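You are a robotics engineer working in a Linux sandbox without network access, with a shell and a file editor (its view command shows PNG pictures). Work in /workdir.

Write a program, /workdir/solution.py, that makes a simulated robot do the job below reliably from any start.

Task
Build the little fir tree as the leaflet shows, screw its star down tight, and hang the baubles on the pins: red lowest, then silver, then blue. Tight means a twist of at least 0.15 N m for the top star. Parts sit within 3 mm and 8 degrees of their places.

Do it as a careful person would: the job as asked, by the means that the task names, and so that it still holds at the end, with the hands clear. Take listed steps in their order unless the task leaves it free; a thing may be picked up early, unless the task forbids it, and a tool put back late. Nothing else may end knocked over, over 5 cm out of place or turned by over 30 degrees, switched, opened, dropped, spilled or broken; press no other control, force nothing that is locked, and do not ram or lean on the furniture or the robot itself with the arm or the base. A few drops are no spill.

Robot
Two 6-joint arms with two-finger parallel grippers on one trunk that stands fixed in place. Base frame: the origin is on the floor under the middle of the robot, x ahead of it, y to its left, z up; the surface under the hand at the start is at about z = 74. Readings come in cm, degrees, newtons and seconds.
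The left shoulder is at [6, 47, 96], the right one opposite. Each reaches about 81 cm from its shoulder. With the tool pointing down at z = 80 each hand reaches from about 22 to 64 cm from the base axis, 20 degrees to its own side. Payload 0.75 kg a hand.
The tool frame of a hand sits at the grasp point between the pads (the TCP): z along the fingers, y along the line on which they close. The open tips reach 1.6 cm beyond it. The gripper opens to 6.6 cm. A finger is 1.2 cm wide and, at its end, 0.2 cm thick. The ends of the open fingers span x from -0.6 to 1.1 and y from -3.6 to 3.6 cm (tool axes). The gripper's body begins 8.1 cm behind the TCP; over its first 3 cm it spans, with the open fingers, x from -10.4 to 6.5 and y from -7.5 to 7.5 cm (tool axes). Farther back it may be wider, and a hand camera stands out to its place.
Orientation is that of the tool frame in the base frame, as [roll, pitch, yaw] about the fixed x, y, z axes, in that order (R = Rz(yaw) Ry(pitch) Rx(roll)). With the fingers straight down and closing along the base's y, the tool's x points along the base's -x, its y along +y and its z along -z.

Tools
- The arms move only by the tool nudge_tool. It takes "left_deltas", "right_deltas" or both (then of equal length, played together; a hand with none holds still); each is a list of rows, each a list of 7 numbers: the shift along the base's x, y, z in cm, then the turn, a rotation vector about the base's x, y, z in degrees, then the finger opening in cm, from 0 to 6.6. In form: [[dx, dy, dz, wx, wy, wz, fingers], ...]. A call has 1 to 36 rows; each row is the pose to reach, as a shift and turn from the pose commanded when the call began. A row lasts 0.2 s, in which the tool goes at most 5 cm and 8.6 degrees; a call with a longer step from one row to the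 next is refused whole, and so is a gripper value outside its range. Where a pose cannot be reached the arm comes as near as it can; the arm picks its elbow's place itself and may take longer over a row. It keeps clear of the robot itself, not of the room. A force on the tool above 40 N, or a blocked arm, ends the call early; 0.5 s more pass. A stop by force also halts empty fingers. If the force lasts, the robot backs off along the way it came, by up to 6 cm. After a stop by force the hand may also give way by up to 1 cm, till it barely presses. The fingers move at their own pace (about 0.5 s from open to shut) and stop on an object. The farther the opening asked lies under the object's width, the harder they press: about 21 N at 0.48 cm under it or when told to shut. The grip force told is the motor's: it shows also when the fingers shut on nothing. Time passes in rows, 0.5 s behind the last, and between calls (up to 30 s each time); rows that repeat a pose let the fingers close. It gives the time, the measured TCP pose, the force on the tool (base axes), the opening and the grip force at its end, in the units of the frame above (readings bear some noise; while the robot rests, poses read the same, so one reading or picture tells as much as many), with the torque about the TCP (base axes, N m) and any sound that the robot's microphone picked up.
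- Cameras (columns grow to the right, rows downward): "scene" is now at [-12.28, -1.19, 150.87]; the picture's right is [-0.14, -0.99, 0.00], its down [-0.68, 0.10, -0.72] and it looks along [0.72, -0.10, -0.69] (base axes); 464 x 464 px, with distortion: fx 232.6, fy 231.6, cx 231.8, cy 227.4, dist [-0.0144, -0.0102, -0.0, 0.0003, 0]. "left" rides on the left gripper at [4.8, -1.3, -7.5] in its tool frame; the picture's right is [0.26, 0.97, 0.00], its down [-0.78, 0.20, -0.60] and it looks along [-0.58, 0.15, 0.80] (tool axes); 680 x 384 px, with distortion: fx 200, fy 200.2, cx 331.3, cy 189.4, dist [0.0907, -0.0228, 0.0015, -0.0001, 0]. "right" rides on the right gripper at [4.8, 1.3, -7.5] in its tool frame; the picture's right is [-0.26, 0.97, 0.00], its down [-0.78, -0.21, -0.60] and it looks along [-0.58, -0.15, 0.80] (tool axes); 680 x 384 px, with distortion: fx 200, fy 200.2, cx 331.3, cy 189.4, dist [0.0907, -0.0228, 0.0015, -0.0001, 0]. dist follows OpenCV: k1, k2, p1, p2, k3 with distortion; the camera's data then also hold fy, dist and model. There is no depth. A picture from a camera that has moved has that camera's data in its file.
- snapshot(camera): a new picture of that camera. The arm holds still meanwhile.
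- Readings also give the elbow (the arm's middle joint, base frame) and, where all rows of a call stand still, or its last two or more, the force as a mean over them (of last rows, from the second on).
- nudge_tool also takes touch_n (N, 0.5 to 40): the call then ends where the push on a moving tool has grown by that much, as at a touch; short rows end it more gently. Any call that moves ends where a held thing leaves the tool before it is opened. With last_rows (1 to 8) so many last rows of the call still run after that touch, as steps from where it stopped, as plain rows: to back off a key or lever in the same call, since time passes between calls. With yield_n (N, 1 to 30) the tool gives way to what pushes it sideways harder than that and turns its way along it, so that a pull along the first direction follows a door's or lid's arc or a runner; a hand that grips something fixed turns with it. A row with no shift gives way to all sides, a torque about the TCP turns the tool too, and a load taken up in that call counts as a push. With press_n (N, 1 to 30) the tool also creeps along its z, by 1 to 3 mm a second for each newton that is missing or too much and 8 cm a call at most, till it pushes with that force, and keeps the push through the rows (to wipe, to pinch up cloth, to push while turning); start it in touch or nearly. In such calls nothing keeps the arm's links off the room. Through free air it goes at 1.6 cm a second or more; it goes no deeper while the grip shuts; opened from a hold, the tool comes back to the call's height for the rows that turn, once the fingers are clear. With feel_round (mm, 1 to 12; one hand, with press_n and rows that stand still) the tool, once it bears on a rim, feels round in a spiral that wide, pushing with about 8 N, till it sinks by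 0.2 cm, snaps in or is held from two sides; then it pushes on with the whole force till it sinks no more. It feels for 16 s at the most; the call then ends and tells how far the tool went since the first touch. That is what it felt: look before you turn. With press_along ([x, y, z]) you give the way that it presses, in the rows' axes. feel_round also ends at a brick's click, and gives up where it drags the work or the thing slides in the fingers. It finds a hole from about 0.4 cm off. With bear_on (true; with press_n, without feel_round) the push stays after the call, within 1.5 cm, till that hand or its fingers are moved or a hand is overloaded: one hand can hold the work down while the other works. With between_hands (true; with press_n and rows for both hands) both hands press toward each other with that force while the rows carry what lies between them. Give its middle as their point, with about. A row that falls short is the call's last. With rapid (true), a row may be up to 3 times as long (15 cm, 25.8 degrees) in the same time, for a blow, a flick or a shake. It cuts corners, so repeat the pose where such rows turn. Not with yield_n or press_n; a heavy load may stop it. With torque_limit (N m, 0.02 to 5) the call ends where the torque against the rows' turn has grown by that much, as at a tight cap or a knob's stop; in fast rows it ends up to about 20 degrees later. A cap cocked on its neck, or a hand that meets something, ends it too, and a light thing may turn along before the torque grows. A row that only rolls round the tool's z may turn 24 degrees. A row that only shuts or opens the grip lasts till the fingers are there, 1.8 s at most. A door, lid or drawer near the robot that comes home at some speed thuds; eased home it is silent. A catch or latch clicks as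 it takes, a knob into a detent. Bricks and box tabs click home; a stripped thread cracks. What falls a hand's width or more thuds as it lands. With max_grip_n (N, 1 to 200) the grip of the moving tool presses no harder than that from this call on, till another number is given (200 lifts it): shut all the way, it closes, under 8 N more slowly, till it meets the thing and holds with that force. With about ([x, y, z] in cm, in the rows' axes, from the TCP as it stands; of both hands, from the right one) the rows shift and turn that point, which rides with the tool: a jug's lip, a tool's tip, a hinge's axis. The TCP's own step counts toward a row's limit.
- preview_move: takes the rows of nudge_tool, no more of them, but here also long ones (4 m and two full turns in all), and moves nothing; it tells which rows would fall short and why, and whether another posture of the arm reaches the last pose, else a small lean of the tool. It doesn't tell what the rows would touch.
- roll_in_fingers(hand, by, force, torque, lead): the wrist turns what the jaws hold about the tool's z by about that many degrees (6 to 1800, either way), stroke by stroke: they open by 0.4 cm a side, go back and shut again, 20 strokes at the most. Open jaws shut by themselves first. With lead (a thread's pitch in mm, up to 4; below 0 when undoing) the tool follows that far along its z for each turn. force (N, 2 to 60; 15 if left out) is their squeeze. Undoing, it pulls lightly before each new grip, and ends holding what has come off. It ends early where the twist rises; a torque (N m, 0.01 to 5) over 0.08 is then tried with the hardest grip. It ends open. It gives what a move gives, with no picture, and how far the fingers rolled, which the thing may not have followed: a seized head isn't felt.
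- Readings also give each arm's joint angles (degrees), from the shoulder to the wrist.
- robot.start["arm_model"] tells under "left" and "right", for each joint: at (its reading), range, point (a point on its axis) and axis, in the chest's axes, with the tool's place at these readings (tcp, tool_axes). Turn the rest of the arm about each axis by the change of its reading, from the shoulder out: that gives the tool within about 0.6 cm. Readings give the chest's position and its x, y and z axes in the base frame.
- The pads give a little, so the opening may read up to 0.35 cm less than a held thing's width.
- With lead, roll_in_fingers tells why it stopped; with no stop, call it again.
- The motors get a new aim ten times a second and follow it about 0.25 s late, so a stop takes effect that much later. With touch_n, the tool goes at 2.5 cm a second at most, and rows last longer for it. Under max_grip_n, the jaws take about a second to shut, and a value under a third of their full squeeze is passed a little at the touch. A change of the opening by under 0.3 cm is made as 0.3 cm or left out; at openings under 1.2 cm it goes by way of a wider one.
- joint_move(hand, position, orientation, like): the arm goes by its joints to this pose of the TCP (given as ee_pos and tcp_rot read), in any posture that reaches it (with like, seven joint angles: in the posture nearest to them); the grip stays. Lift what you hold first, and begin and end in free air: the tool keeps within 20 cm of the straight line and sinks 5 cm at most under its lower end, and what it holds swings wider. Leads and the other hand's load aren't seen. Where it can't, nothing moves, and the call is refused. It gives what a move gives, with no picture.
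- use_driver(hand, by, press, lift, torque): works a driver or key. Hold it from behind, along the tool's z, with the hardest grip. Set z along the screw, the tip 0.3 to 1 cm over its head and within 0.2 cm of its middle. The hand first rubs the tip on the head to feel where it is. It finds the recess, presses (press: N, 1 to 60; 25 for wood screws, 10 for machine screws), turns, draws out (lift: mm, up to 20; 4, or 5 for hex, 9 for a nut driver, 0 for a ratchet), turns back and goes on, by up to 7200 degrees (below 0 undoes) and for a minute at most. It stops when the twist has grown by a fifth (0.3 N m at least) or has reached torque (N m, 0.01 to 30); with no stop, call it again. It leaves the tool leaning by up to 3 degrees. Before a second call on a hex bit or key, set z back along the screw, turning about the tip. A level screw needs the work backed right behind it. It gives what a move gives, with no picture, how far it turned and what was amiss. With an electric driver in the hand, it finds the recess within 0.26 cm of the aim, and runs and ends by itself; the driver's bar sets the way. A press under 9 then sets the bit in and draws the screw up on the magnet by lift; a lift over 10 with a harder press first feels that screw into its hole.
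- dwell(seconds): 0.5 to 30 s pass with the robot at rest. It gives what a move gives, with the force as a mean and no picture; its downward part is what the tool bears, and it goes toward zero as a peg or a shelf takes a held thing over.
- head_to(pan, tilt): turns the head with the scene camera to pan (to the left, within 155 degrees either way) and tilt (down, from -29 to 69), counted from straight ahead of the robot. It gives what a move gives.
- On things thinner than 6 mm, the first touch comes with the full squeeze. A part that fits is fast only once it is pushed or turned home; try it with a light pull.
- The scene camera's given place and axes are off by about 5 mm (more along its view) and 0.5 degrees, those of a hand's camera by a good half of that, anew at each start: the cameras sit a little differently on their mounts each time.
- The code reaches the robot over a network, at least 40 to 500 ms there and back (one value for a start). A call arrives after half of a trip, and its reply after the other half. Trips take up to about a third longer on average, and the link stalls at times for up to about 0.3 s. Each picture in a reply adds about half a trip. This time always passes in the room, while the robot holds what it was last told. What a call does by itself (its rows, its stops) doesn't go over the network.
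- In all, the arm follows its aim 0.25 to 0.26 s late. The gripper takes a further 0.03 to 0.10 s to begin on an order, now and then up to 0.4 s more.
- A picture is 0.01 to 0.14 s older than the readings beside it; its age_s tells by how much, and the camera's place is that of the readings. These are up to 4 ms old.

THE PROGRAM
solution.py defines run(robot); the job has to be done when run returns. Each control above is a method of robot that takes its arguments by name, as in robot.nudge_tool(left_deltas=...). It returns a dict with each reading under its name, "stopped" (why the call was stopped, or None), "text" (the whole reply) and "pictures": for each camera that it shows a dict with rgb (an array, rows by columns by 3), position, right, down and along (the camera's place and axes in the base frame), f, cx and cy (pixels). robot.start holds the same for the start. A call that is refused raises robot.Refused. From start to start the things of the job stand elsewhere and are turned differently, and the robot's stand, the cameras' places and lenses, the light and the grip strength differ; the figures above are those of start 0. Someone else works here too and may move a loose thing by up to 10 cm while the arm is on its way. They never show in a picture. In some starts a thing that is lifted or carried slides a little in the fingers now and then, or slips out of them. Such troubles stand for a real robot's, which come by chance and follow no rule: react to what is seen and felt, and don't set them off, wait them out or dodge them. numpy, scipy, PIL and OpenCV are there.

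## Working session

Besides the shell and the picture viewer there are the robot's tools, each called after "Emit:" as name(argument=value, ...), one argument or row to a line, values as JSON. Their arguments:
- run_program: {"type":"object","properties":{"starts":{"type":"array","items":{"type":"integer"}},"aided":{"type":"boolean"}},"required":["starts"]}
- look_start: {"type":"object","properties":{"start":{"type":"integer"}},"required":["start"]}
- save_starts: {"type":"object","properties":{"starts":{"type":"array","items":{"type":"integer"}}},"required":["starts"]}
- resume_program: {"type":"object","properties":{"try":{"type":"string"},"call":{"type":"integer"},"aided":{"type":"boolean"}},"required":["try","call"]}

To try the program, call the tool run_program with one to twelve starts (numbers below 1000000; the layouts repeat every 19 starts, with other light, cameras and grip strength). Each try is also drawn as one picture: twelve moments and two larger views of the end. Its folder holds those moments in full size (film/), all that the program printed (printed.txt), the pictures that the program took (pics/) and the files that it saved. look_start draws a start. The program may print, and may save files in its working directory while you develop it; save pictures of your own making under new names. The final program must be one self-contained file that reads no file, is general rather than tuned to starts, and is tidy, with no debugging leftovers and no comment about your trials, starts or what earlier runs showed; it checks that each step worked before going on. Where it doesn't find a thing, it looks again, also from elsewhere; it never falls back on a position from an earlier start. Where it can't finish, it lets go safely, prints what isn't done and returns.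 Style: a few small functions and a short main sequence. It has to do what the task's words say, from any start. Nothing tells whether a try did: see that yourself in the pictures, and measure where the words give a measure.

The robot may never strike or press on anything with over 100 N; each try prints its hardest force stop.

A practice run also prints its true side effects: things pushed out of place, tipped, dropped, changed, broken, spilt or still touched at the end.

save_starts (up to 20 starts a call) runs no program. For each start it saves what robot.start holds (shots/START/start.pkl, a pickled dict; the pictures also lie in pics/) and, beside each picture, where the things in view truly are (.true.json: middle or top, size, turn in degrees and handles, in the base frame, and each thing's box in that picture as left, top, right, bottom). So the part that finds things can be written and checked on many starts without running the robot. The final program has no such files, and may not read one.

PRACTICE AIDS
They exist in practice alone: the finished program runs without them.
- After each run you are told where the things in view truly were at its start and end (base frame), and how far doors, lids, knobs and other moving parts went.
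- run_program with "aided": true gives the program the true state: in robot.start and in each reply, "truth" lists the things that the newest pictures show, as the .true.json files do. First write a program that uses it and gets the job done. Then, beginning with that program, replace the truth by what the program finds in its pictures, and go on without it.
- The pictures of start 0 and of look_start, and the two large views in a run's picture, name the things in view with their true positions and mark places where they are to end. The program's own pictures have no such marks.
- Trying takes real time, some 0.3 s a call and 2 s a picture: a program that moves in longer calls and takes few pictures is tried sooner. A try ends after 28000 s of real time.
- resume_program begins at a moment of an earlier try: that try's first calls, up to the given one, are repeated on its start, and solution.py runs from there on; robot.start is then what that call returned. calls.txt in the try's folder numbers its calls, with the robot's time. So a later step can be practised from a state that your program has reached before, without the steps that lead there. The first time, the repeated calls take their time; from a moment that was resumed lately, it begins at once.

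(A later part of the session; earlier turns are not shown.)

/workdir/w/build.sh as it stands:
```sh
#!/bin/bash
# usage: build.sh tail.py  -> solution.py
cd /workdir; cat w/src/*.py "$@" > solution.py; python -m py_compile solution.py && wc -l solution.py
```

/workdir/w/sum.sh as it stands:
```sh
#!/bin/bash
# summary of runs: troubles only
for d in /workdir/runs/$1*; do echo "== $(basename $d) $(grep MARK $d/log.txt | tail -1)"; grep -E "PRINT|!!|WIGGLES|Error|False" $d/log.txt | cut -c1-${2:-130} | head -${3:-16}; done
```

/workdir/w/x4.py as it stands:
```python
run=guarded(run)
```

Emit:
run_program(
  starts=[80,81,82,83,84,85,86,87],
)

```text
start 80: the program ran to its end; ended at 2360 s after 963 calls; force stops 0; side effects: none; picture: runs/034_start80/film.png
truly, at the start (base frame, cm): tree stand middle [44.6, 9.4, 83.9], turned 158.0 degrees; trunk sleeve middle [55.6, -16.8, 76.1], turned -11.0 degrees; longest bough middle [46.4, 33.7, 76.2], turned -93.0 degrees; spacer bead middle [43.6, -11.5, 75.3], turned 118.0 degrees; long bough middle [60.9, 31.3, 75.4], turned -92.0 degrees; spacer bead middle [57.6, -30.7, 75.7], turned 48.0 degrees; medium bough middle [41.0, 41.1, 76.0], turned 85.0 degrees; spacer bead middle [66.1, -28.5, 75.2], turned -89.0 degrees; short bough middle [51.9, 33.4, 76.1], turned -93.0 degrees; spacer bead middle [59.3, -38.3, 75.7], turned -88.0 degrees; shortest bough middle [35.4, 34.2, 76.1], turned -93.0 degrees; red ring bauble middle [29.6, -35.8, 74.9], turned 82.0 degrees; red ring bauble middle [52.3, -20.3, 75.7], turned 176.0 degrees; silver ring bauble middle [39.5, -24.4, 77.5], turned -76.0 degrees; silver ring bauble middle [63.3, -34.3, 77.1], turned 7.0 degrees; blue ring bauble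 middle [39.8, -36.2, 77.1], turned 19.0 degrees
truly, at the end (base frame, cm): tree stand middle [35.9, 5.9, 83.9], turned 0.0 degrees; trunk sleeve middle [36.0, 5.9, 79.3], turned -22.0 degrees; longest bough middle [35.9, 5.9, 81.2], turned 0.0 degrees; long bough middle [35.9, 5.9, 84.0], turned 90.0 degrees; medium bough middle [35.9, 5.9, 86.8], turned 0.0 degrees; short bough middle [35.9, 5.9, 89.5], turned 88.0 degrees; spacer bead middle [35.9, 5.9, 90.9], turned 109.0 degrees; shortest bough middle [35.9, 5.9, 92.3], turned -4.0 degrees; red ring bauble middle [25.3, 5.8, 79.2], turned 0.0 degrees; silver ring bauble middle [35.9, -3.1, 82.0], turned 90.0 degrees; silver ring bauble middle [35.9, 14.9, 82.0], turned -90.0 degrees; blue ring bauble middle [28.5, 5.9, 84.9], turned -180.0 degrees; top star middle [35.9, 5.9, 95.3], turned 83.0 degrees; parts board middle [46.4, 33.7, 74.8], turned -93.0 degrees; parts board middle [49.6, -26.0, 74.8], turned -90.0 degrees

start 81: the program ran to its end; ended at 2274 s after 909 calls; force stops 0; side effects: none; picture: runs/034_start81/film.png
truly, at the start (base frame, cm): tree stand middle [44.6, 3.1, 83.9], turned 85.0 degrees; trunk sleeve middle [31.3, -33.3, 76.1], turned -1.0 degrees; longest bough middle [43.2, 33.0, 76.2], turned -90.0 degrees; spacer bead middle [53.2, -31.0, 75.7], turned -14.0 degrees; long bough middle [58.8, 36.9, 75.3], turned 69.0 degrees; spacer bead middle [57.9, -44.7, 75.7], turned -53.0 degrees; medium bough middle [37.7, 33.0, 76.2], turned -90.0 degrees; spacer bead middle [45.7, -44.7, 75.7], turned -60.0 degrees; short bough middle [48.7, 33.0, 76.1], turned -90.0 degrees; spacer bead middle [51.9, -37.5, 75.7], turned -98.0 degrees; shortest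 bough middle [32.2, 33.0, 76.1], turned -90.0 degrees; red ring bauble middle [65.0, -34.3, 74.9], turned -8.0 degrees; red ring bauble middle [45.6, -37.3, 77.1], turned 31.0 degrees; silver ring bauble middle [54.2, -24.7, 77.1], turned 13.0 degrees; silver ring bauble middle [64.7, -26.4, 75.1], turned 93.0 degrees; blue ring bauble middle [39.5, -25.8, 76.1], turned 88.0 degrees
truly, at the end (base frame, cm): tree stand middle [36.1, 6.0, 83.9], turned -43.0 degrees; trunk sleeve middle [36.1, 6.0, 79.3], turned -173.0 degrees; longest bough middle [36.0, 6.0, 81.2], turned -133.0 degrees; spacer bead middle [36.1, 6.0, 82.5], turned -47.0 degrees; long bough middle [36.1, 6.0, 84.0], turned -43.0 degrees; spacer bead middle [36.1, 6.0, 90.9], turned -96.0 degrees; medium bough middle [36.1, 6.0, 86.8], turned -135.0 degrees; spacer bead middle [36.0, 6.1, 88.1], turned 159.0 degrees; short bough middle [36.1, 6.0, 89.5], turned 134.0 degrees; spacer bead middle [36.1, 6.0, 85.3], turned -80.0 degrees; shortest bough middle [36.1, 6.0, 92.3], turned -138.0 degrees; red ring bauble middle [43.3, 13.8, 79.2], turned 47.0 degrees; red ring bauble middle [28.8, -1.7, 79.2], turned -133.0 degrees; silver ring bauble middle [42.6, -0.2, 82.1], turned 136.0 degrees; silver ring bauble middle [29.6, 12.2, 82.1], turned -44.0 degrees; blue ring bauble middle [41.3, 11.3, 84.8], turned 45.0 degrees

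start 82: the program ran to its end; ended at 2403 s after 975 calls; force stops 0; side effects: none; picture: runs/034_start82/film.png
truly, at the start (base frame, cm): tree stand middle [49.3, 3.6, 83.9], turned 36.0 degrees; trunk sleeve middle [48.5, -42.4, 76.1], turned -132.0 degrees; longest bough middle [44.0, 34.3, 76.2], turned -89.0 degrees; spacer bead middle [39.6, -48.2, 74.9], turned 121.0 degrees; long bough middle [59.8, 39.7, 75.1], turned -88.0 degrees; spacer bead middle [37.1, -19.1, 75.7], turned -26.0 degrees; medium bough middle [38.5, 34.2, 76.2], turned -89.0 degrees; spacer bead middle [27.5, -15.3, 74.9], turned -130.0 degrees; short bough middle [49.5, 34.3, 76.1], turned -89.0 degrees; spacer bead middle [58.7, -24.9, 75.7], turned 162.0 degrees; shortest bough middle [33.0, 34.1, 76.1], turned -89.0 degrees; red ring bauble middle [36.2, -30.2, 76.1], turned -95.0 degrees; red ring bauble middle [44.2, -29.5, 77.1], turned -90.0 degrees; silver ring bauble middle [26.3, -23.6, 74.9], turned 6.0 degrees; silver ring bauble middle [48.9, -35.6, 77.1], turned -47.0 degrees; blue ring bauble middle [30.4, -30.6, 77.1], turned -135.0 degrees
truly, at the end (base frame, cm): tree stand middle [37.2, 5.2, 83.9], turned -90.0 degrees; trunk sleeve middle [37.2, 5.2, 79.3], turned 48.0 degrees; longest bough middle [37.1, 5.2, 81.2], turned 0.0 degrees; long bough middle [37.2, 5.2, 84.0], turned -91.0 degrees; medium bough middle [37.2, 5.2, 86.8], turned 178.0 degrees; spacer bead middle [37.2, 5.2, 82.5], turned -100.0 degrees; short bough middle [37.2, 5.2, 89.5], turned -93.0 degrees; spacer bead middle [37.2, 5.2, 88.1], turned 140.0 degrees; shortest bough middle [37.2, 5.2, 92.3], turned -5.0 degrees; red ring bauble middle [26.5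, 5.2, 79.2], turned 0.0 degrees; silver ring bauble middle [37.1, -3.8, 82.0], turned 89.0 degrees; silver ring bauble middle [37.3, 14.2, 82.0], turned 89.0 degrees; blue ring bauble middle [29.8, 5.4, 84.8], turned -2.0 degrees; top star middle [37.2, 5.2, 95.3], turned 80.0 degrees; parts board middle [44.5, -31.0, 74.8], turned -90.0 degrees; parts board middle [44.2, 34.3, 74.8], turned -90.0 degrees

start 83: the program ran to its end; ended at 2249 s after 934 calls; force stops 0; side effects: none; picture: runs/034_start83/film.png
truly, at the start (base frame, cm): tree stand middle [50.0, -1.7, 83.9], turned -129.0 degrees; trunk sleeve middle [47.0, -18.0, 75.7], turned -107.0 degrees; longest bough middle [43.4, 33.9, 76.2], turned -92.0 degrees; spacer bead middle [28.5, -21.8, 75.7], turned 136.0 degrees; long bough middle [58.1, 41.6, 75.4], turned 91.0 degrees; spacer bead middle [53.2, -17.0, 75.3], turned -2.0 degrees; medium bough middle [37.9, 34.1, 76.2], turned -92.0 degrees; spacer bead middle [40.4, -21.1, 75.7], turned -56.0 degrees; short bough middle [48.9, 33.8, 76.1], turned -92.0 degrees; spacer bead middle [61.7, -28.4, 74.9], turned -145.0 degrees; shortest bough middle [32.4, 34.3, 76.1], turned -92.0 degrees; red ring bauble middle [37.1, -23.0, 76.2], turned -87.0 degrees; red ring bauble middle [48.4, -43.5, 77.1], turned -47.0 degrees; silver ring bauble middle [31.3, -41.9, 77.1], turned -11.0 degrees; silver ring bauble middle [62.8, -34.4, 74.9], turned -12.0 degrees; blue ring bauble middle [37.2, -27.9, 76.4], turned -91.0 degrees
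truly, at the end (base frame, cm): tree stand middle [35.1, 5.4, 83.9], turned 90.0 degrees; trunk sleeve middle [35.2, 5.4, 79.3], turned 118.0 degrees; longest bough middle [35.2, 5.4, 81.2], turned 180.0 degrees; spacer bead middle [35.1, 5.4, 85.3], turned -90.0 degrees; long bough middle [35.1, 5.4, 84.0], turned -90.0 degrees; medium bough middle [35.1, 5.4, 86.8], turned 180.0 degrees; spacer bead middle [35.2, 5.4, 82.5], turned -71.0 degrees; short bough middle [35.1, 5.4, 89.5], turned 89.0 degrees; shortest bough middle [35.2, 5.4, 92.3], turned 177.0 degrees; red ring bauble middle [24.6, 5.5, 79.2], turned 0.0 degrees; silver ring bauble middle [35.1, -3.6, 82.0], turned 90.0 degrees; silver ring bauble middle [35.1, 14.4, 82.0], turned 90.0 degrees; blue ring bauble middle [27.7, 5.4, 84.9], turned 180.0 degrees; top star middle [35.1, 5.4, 95.3], turned 82.0 degrees; parts board middle [42.6, -32.4, 74.8], turned -89.0 degrees; parts board middle [43.4, 33.9, 74.8], turned -92.0 degrees

start 84: the program ran to its end; ended at 2491 s after 1026 calls; force stops 0; side effects: none; picture: runs/034_start84/film.png
truly, at the start (base frame, cm): tree stand middle [46.7, -3.4, 83.9], turned -160.0 degrees; trunk sleeve middle [40.5, -43.4, 76.1], turned 99.0 degrees; longest bough middle [44.4, 31.9, 76.2], turned -84.0 degrees; spacer bead middle [52.9, -30.2, 75.7], turned 35.0 degrees; long bough middle [58.4, 38.5, 75.4], turned 113.0 degrees; spacer bead middle [57.3, -30.8, 75.7], turned -2.0 degrees; medium bough middle [38.9, 31.3, 76.2], turned -84.0 degrees; spacer bead middle [59.2, -21.4, 75.7], turned 77.0 degrees; short bough middle [49.9, 32.4, 76.1], turned -84.0 degrees; spacer bead middle [54.7, -15.4, 74.9], turned -79.0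 degrees; shortest bough middle [33.5, 30.7, 76.1], turned -84.0 degrees; red ring bauble middle [47.8, -28.0, 75.7], turned -153.0 degrees; red ring bauble middle [35.0, -13.7, 75.1], turned 0.0 degrees; silver ring bauble middle [55.4, -40.5, 77.1], turned 147.0 degrees; silver ring bauble middle [44.3, -14.8, 75.0], turned -125.0 degrees; blue ring bauble middle [32.5, -44.2, 77.1], turned -15.0 degrees
truly, at the end (base frame, cm): tree stand middle [35.6, 7.3, 83.9], turned -156.0 degrees; trunk sleeve middle [35.6, 7.3, 79.3], turned 70.0 degrees; longest bough middle [35.6, 7.3, 81.2], turned -66.0 degrees; spacer bead middle [35.6, 7.3, 88.1], turned 70.0 degrees; long bough middle [35.6, 7.3, 84.0], turned -156.0 degrees; spacer bead middle [35.5, 7.3, 90.9], turned -53.0 degrees; medium bough middle [35.6, 7.3, 86.8], turned -67.0 degrees; spacer bead middle [35.6, 7.3, 85.3], turned -179.0 degrees; short bough middle [35.6, 7.3, 89.5], turned -158.0 degrees; spacer bead middle [35.5, 7.3, 82.5], turned -107.0 degrees; shortest bough middle [35.6, 7.3, 92.3], turned -70.0 degrees; red ring bauble middle [31.3, 17.0, 79.2], turned -66.0 degrees; red ring bauble middle [39.9, -2.3, 79.2], turned 114.0 degrees; silver ring bauble middle [27.3, 3.7, 82.0], turned 24.0 degrees; blue ring bauble middle [32.6, 14.1, 84.8], turned 113.0 degrees; blue ring bauble middle [38.5, 0.5, 84.8], turned -67.0 degrees

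start 85: the program ran to its end; ended at 2329 s after 962 calls; force stops 0; side effects: none; picture: runs/034_start85/film.png
truly, at the start (base frame, cm): tree stand middle [46.5, 0.8, 83.9], turned -23.0 degrees; trunk sleeve middle [44.0, -12.1, 76.1], turned 84.0 degrees; longest bough middle [47.2, 33.9, 76.2], turned -94.0 degrees; spacer bead middle [45.2, -32.6, 75.7], turned -1.0 degrees; long bough middle [59.4, 30.3, 76.2], turned -99.0 degrees; spacer bead middle [49.9, -30.0, 75.7], turned 113.0 degrees; medium bough middle [41.7, 34.3, 76.2], turned -94.0 degrees; spacer bead middle [61.0, -35.6, 75.7], turned -120.0 degrees; short bough middle [52.7, 33.5, 76.1], turned -94.0 degrees; spacer bead middle [53.1, -12.7, 75.7], turned -80.0 degrees; shortest bough middle [36.3, 34.7, 76.1], turned -94.0 degrees; red ring bauble middle [56.4, -24.3, 77.1], turned -107.0 degrees; red ring bauble middle [35.0, -21.9, 77.1], turned 41.0 degrees; silver ring bauble middle [61.6, -19.5, 77.1], turned 16.0 degrees; silver ring bauble middle [29.5, -35.4, 74.7], turned -25.0 degrees; blue ring bauble middle [70.6, -35.7, 74.9], turned 16.0 degrees
truly, at the end (base frame, cm): tree stand middle [36.7, 3.8, 83.9], turned -39.0 degrees; trunk sleeve middle [36.7, 3.8, 79.3], turned 174.0 degrees; longest bough middle [36.7, 3.8, 81.2], turned -39.0 degrees; long bough middle [36.6, 3.8, 84.0], turned -129.0 degrees; medium bough middle [36.7, 3.8, 86.8], turned -40.0 degrees; short bough middle [36.7, 3.8, 89.5], turned -131.0 degrees; spacer bead middle [36.6, 3.8, 82.5], turned -96.0 degrees; shortest bough middle [36.7, 3.9, 92.3], turned -42.0 degrees; red ring bauble middle [28.4, 10.5, 79.2], turned 141.0 degrees; silver ring bauble middle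 [42.3, 10.8, 82.0], turned -129.0 degrees; silver ring bauble middle [30.9, -3.1, 82.0], turned -129.0 degrees; blue ring bauble middle [31.0, 8.6, 84.8], turned 140.0 degrees; blue ring bauble middle [42.3, -0.9, 84.8], turned -40.0 degrees; top star middle [36.7, 3.8, 95.3], turned 33.0 degrees; parts board middle [47.2, 33.9, 74.8], turned -94.0 degrees; parts board middle [50.0, -25.1, 74.8], turned -91.0 degrees

start 86: the program ran to its end; ended at 2325 s after 896 calls; force stops 0; side effects: none; picture: runs/034_start86/film.png
truly, at the start (base frame, cm): tree stand middle [43.8, 7.6, 83.9], turned 175.0 degrees; trunk sleeve middle [56.9, -39.9, 75.8], turned -158.0 degrees; longest bough middle [44.5, 39.5, 76.2], turned -89.0 degrees; spacer bead middle [25.1, -14.9, 74.9], turned 94.0 degrees; long bough middle [60.4, 42.6, 75.2], turned 105.0 degrees; spacer bead middle [40.4, -37.9, 75.7], turned 64.0 degrees; medium bough middle [39.0, 39.4, 76.2], turned -89.0 degrees; spacer bead middle [50.3, -27.4, 75.7], turned -73.0 degrees; short bough middle [50.0, 39.7, 76.1], turned -89.0 degrees; spacer bead middle [44.4, -11.8, 75.2], turned 150.0 degrees; shortest bough middle [33.5, 39.3, 76.1], turned -89.0 degrees; red ring bauble middle [54.3, -22.3, 77.1], turned 172.0 degrees; red ring bauble middle [45.3, -26.8, 77.1], turned -10.0 degrees; silver ring bauble middle [30.6, -25.1, 77.1], turned 140.0 degrees; silver ring bauble middle [58.8, -28.0, 77.1], turned -44.0 degrees; blue ring bauble middle [49.9, -36.0, 77.1], turned 127.0 degrees
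truly, at the end (base frame, cm): tree stand middle [37.1, 5.6, 83.9], turned 2.0 degrees; trunk sleeve middle [37.1, 5.7, 79.3], turned -111.0 degrees; longest bough middle [37.1, 5.6, 81.2], turned -178.0 degrees; spacer bead middle [37.1, 5.7, 85.3], turned -122.0 degrees; long bough middle [37.1, 5.6, 84.0], turned -88.0 degrees; medium bough middle [37.1, 5.6, 86.8], turned 1.0 degrees; short bough middle [37.1, 5.6, 89.5], turned -91.0 degrees; spacer bead middle [37.1, 5.7, 82.5], turned 33.0 degrees; shortest bough middle [37.1, 5.6, 92.3], turned -2.0 degrees; red ring bauble middle [26.5, 5.3, 79.2], turned -178.0 degrees; silver ring bauble middle [37.3, -3.4, 82.0], turned 92.0 degrees; silver ring bauble middle [36.8, 14.6, 82.0], turned -88.0 degrees; blue ring bauble middle [29.7, 5.5, 84.8], turned 1.0 degrees; top star middle [37.1, 5.6, 95.3], turned -93.0 degrees; parts board middle [44.5, 39.5, 74.8], turned -89.0 degrees; parts board middle [44.5, -26.0, 74.8], turned -90.0 degrees

start 87: the program ran to its end; ended at 2298 s after 970 calls; force stops 0; side effects: none; picture: runs/034_start87/film.png
truly, at the start (base frame, cm): tree stand middle [42.7, -2.2, 83.9], turned -101.0 degrees; trunk sleeve middle [31.4, -40.3, 76.1], turned 77.0 degrees; longest bough middle [44.1, 25.2, 76.2], turned -83.0 degrees; spacer bead middle [42.7, -19.7, 75.7], turned -54.0 degrees; long bough middle [58.1, 35.2, 75.4], turned -119.0 degrees; spacer bead middle [63.3, -34.2, 74.9], turned 123.0 degrees; medium bough middle [38.0, 29.9, 76.2], turned -85.0 degrees; spacer bead middle [41.9, -43.7, 75.7], turned 128.0 degrees; short bough middle [48.9, 30.8, 76.1], turned -85.0 degrees; spacer bead middle [50.3, -39.5, 75.7], turned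 -144.0 degrees; shortest bough middle [32.5, 29.4, 76.1], turned -85.0 degrees; red ring bauble middle [30.8, -21.6, 77.1], turned -11.0 degrees; red ring bauble middle [45.5, -33.2, 77.1], turned -10.0 degrees; silver ring bauble middle [27.0, -28.5, 75.0], turned 42.0 degrees; silver ring bauble middle [36.1, -13.5, 74.9], turned -83.0 degrees; blue ring bauble middle [52.4, -22.1, 77.1], turned 19.0 degrees
truly, at the end (base frame, cm): tree stand middle [35.6, 5.2, 83.9], turned 137.0 degrees; trunk sleeve middle [35.6, 5.3, 79.3], turned -59.0 degrees; longest bough middle [35.6, 5.2, 81.2], turned 48.0 degrees; spacer bead middle [35.6, 5.2, 82.5], turned -16.0 degrees; long bough middle [35.6, 5.2, 84.0], turned 137.0 degrees; spacer bead middle [35.6, 5.2, 88.1], turned -22.0 degrees; medium bough middle [35.6, 5.2, 86.8], turned -133.0 degrees; spacer bead middle [35.6, 5.2, 90.9], turned 47.0 degrees; short bough middle [35.6, 5.2, 89.5], turned 135.0 degrees; spacer bead middle [35.6, 5.2, 85.3], turned 33.0 degrees; shortest bough middle [35.6, 5.3, 92.3], turned -137.0 degrees; red ring bauble middle [28.5, -2.6, 79.2], turned -132.0 degrees; red ring bauble middle [42.7, 13.1, 79.2], turned -132.0 degrees; silver ring bauble middle [29.0, 11.3, 82.0], turned -43.0 degrees; silver ring bauble middle [42.2, -0.8, 82.0], turned 137.0 degrees; blue ring bauble middle [40.6, 10.6, 84.8], turned -133.0 degrees
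```

```bash
cd /workdir; w/sum.sh 034 170 30; cp -r w/src w/src_034; w/build.sh >/dev/null; cp solution.py w/clean_034.py; w/build.sh w/log.py w/x4.py; grep -h " pull " runs/03[34]*/log.txt | awk '{print $5}' | sort -n | tail -8 | tr '\n' ' '; grep -h "screwed" runs/03[34]*/log.txt | cut -c1-60
```

```text
== 034_start80 962 2355s MARK 20 straighten cpu 358
107 234s refit red bauble False 0.00 [ 51.08 -20.41  76.14] [0. 0. 0. 0. 0. 0.]
127 284s   WIGGLES 5 True 16.983895221215388 [-0.17  0.06  0.1 ]
354 782s refit silver bauble False 0.00 [ 62.87 -33.89  76.05] [0. 0. 0. 0. 0. 0.]
818 1951s refit blue bauble False 0.00 [ 39.42 -35.95  76.12] [0. 0. 0. 0. 0. 0.]
963 2360s PRINT The tree is built and decorated.
== 034_start81 908 2269s MARK 20 straighten cpu 324
203 486s refit long bough False 0.01 [58.83 37.3  75.11] [0. 0. 0. 0. 0. 0.]
214 508s PRINT the long bough is not where it was
235 564s PRINT there was no room to pick the long bough up
909 2274s PRINT The tree is built and decorated.
== 034_start82 974 2398s MARK 20 straighten cpu 344
218 498s PRINT there was no room to pick the long bough up
776 1855s refit silver bauble False 0.00 [ 48.62 -36.36  76.06] [0. 0. 0. 0. 0. 0.]
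786 1876s PRINT the silver bauble is not where it was
975 2403s PRINT The tree is built and decorated.
== 034_start83 933 2244s MARK 20 straighten cpu 340
795 1870s pull False 0.94 f [ 0.2 -0.9  0.9]
796 1872s PRINT the ring of the blue bauble is not round the pin
934 2249s PRINT The tree is built and decorated.
== 034_start84 1025 2486s MARK 20 straighten cpu 348
140 305s refit short bough False 0.00 [50.94 31.69 75.93] [0. 0. 0. 0. 0. 0.]
311 686s   WIGGLES 1 True 17.12309464678804 [-0.01  0.03  0.12]
370 813s   WIGGLES 1 True 17.08800170443336 [-0.08  0.11  0.54]
373 819s   WIGGLES 2 True 16.575666173926315 [-0.08  0.16 -0.  ]
404 893s   WIGGLES 3 True 16.988126196474113 [-0.3  -0.09  0.83]
946 2274s square silver bauble False x-0.14 yaw-8
950 2282s square silver bauble False x0.08 yaw-7
950 2282s PRINT a silver bauble hangs askew
971 2336s square red bauble False x0.07 yaw8
975 2343s square red bauble False x-0.06 yaw9
975 2343s PRINT a red bauble hangs askew
1016 2466s square blue bauble False x0.23 yaw-6
1026 2491s PRINT The tree is built and decorated.
== 034_start85 960 2319s MARK 20 straighten cpu 327
215 498s tree False 0.25 [36.26  4.09 73.92] -30.2 [0. 0. 0. 0.]
260 602s   WIGGLES 2 True 16.888642317652874 [0.01 0.01 0.09]
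495 1146s PRINT the star does not go onto the stud
938 2252s square red bauble False x0.10 yaw-13
962 2329s PRINT The tree is built and decorated.
== 034_start86 894 2314s MARK 20 straighten cpu 313
886 2292s square blue bauble False x0.12 yaw-10
896 2324s PRINT The tree is built and decorated.
== 034_start87 969 2292s MARK 20 straighten cpu 329
693 1616s   !! nudge_tool stopped in row 5 (right hand): the held thing left the tool; the commanded pose is now the measured one []
693 1616s PRINT the right arm stopped in row 5 (right hand): the held thing left the tool; the commanded pose is now the measured one
861 2031s   !! nudge_tool stopped in row 6 (right hand): the held thing left the tool; the commanded pose is now the measured one []
861 2031s PRINT the right arm stopped in row 6 (right hand): the held thing left the tool; the commanded pose is now the measured one
945 2223s square red bauble False x0.11 yaw-7
970 2298s PRINT The tree is built and decorated.
2321 solution.py
0.51 0.52 0.55 0.55 0.56 0.65 0.71 0.94 552 1304s screwed 72 tq [0.02 0.09 0.32] [ 0.37  0.29  0.88 
583 1265s screwed 71 tq [0.16 0.12 0.35] [ 0.1   0.08  1.03 
531 1225s screwed 71 tq [0.01 0.01 0.31] [ 0.36  0.22  0.92 
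583 1204s screwed 73 tq [0.18 0.12 0.53] [ 0.31 -0.07  1.33 
670 1467s screwed 73 tq [-0.12 -0.05  0.39] [ 0.28  0.07  1.
529 1145s screwed 72 tq [0.11 0.15 0.4 ] [ 0.4   0.25  1.41 
546 1174s screwed 73 tq [0.09 0.13 0.33] [-0.12 -0.01  0.73 
526 1139s screwed 72 tq [ 0.07 -0.02  0.32] [ 0.31  0.31  0.
532 1158s screwed 71 tq [0.09 0.16 0.31] [ 0.36  0.24  1.33 
562 1300s screwed 72 tq [0.03 0.16 0.39] [ 0.31  0.15  1.16 
549 1232s screwed 71 tq [0.21 0.14 0.31] [ 0.32  0.14  1.05 
530 1175s screwed 71 tq [0.01 0.06 0.37] [ 0.16  0.25  0.63 
536 1167s screwed 72 tq [-0.17 -0.11  0.28] [ 0.16  0.17  0.
594 1354s screwed 71 tq [-0.11  0.07  0.35] [-0.   -0.07  0.
529 1271s screwed 73 tq [0.   0.07 0.38] [ 0.52  0.32  0.76 
538 1198s screwed 71 tq [0.01 0.04 0.26] [ 0.31  0.26  0.94 
```

```bash
cd /workdir; awk '($1>=680 && $1<=720) || ($1>=848 && $1<=885)' runs/034_start87/log.txt | cut -c1-150; grep -B6 -A12 "does not go onto the stud" runs/034_start85/log.txt | cut -c1-150
```

```text
682 1583s tree True 0.54 [35.92  4.7  74.  ] -150.8 [-0.25  0.1   0.03  0.13]
682 1583s turned by 285 asked 290
688 1604s refit silver bauble True 0.53 [ 36.43 -15.01  75.42] [ 0.03  0.02 -0.09  0.08  1.07 -1.27]
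688 1604s plan silver bauble right cost 0.76 pitch 59
692 1614s closed silver bauble right 2.41 [-0.13  0.16 -0.07]
693 1616s   !! nudge_tool stopped in row 5 (right hand): the held thing left the tool; the commanded pose is now the measured one []
693 1616s PRINT the right arm stopped in row 5 (right hand): the held thing left the tool; the commanded pose is now the measured one
706 1642s found 18 [('silver bauble', [36.2, -14.1, 75.5])]
706 1642s plan silver bauble right cost 0.66 pitch 77
710 1657s refit silver bauble True 0.48 [ 36.19 -14.11  75.49] [  -0.03   -0.01    0.01   66.04 -138.6    58.49]
710 1657s plan silver bauble right cost 0.93 pitch 60
714 1669s closed silver bauble right 2.41 [ 0.05  0.09 -0.03]
716 1670s held silver bauble 1 0.61 [ 0.07 -0.   -0.07 -1.52  1.94  0.45]
716 1670s way cost 0.01
720 1678s held silver bauble 2 0.68 [-0.01 -0.    0.03 -0.37 -1.2   0.13]
720 1678s bough True 0.70 [ 0.21 -0.06  0.2  -0.01 -0.01 -1.01]
720 1678s way cost 0.02
849 1999s bough True 0.63 [-0.03 -0.43  0.16 -0.01 -0.01 -1.93]
849 1999s hangs True 0.47 [-0.08 -0.25 -0.51]
849 1999s MARK 18 decorate blue bauble cpu 299
849 1999s plan blue bauble right cost 0.70 pitch 50
853 2011s refit blue bauble True 0.65 [ 57.37 -29.06  76.08] [ 0.   -0.   -0.08  0.18  0.7   0.47]
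853 2011s plan blue bauble right cost 0.79 pitch 49
858 2026s closed blue bauble right 2.41 [ 0.09 -0.02  0.01]
860 2028s held blue bauble 1 0.62 [ 0.01 -0.01 -0.12  1.27 -0.73  0.06]
860 2028s way cost 0.11
861 2031s   !! nudge_tool stopped in row 6 (right hand): the held thing left the tool; the commanded pose is now the measured one []
861 2031s PRINT the right arm stopped in row 6 (right hand): the held thing left the tool; the commanded pose is now the measured one
874 2055s found 18 [('blue bauble', [58.2, -16.0, 75.3])]
874 2055s plan blue bauble right cost 0.78 pitch 59
878 2066s refit blue bauble True 0.68 [ 58.21 -16.03  75.39] [-0.01 -0.02  0.06 -0.76 -0.48  0.18]
878 2066s plan blue bauble right cost 1.11 pitch 70
882 2074s closed blue bauble right 2.41 [-0.12  0.25 -0.08]
884 2076s held blue bauble 1 0.64 [ 0.02 -0.   -0.18  3.62  0.65 -1.03]
884 2076s way cost 0.23
444 1033s tree True 0.58 [36.38  3.84 73.89] -30.2 [ 0.06 -0.   -0.02  0.07]
444 1033s way cost 0.00
447 1045s held star 1 0.00 [0. 0. 0. 0. 0. 0.]
453 1061s held star 3 0.57 [ 0.01 -0.01  0.01  0.23  0.32 -0.08]
453 1061s cross [ 0.16 -0.23  0.34] 0.65
454 1069s tree True 0.60 [36.53  3.84 74.14] -30.4 [ 0.15 -0.01  0.25 -0.21]
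495 1146s PRINT the star does not go onto the stud
496 1147s way cost 0.00
500 1155s held star 2 0.00 [0. 0. 0. 0. 0. 0.]
500 1155s tree True 0.57 [36.3   3.85 73.86] -30.1 [-0.22  0.01 -0.28  0.29]
500 1155s way cost 0.00
502 1164s held star 1 0.00 [0. 0. 0. 0. 0. 0.]
508 1177s held star 3 0.61 [ 0.03  0.01 -0.   -0.27 -0.65  0.  ]
508 1177s cross [ 0.05 -0.32  0.24] 0.68
509 1186s tree True 0.47 [36.42  3.75 74.04] -30.5 [ 0.12 -0.1   0.18 -0.41]
513 1204s let go star left lag [0.01 0.   0.  ] f [-0.7  0.3 -2.8] 
519 1218s tree True 0.53 [36.53  3.87 73.99] -31.8 [ 0.1   0.11 -0.06 -1.22]
519 1218s star height 0.19 0.77 [ 0.01  0.01 21.74]
523 1229s closed star left 0.68 [ 0.02 -0.02  0.25]
```

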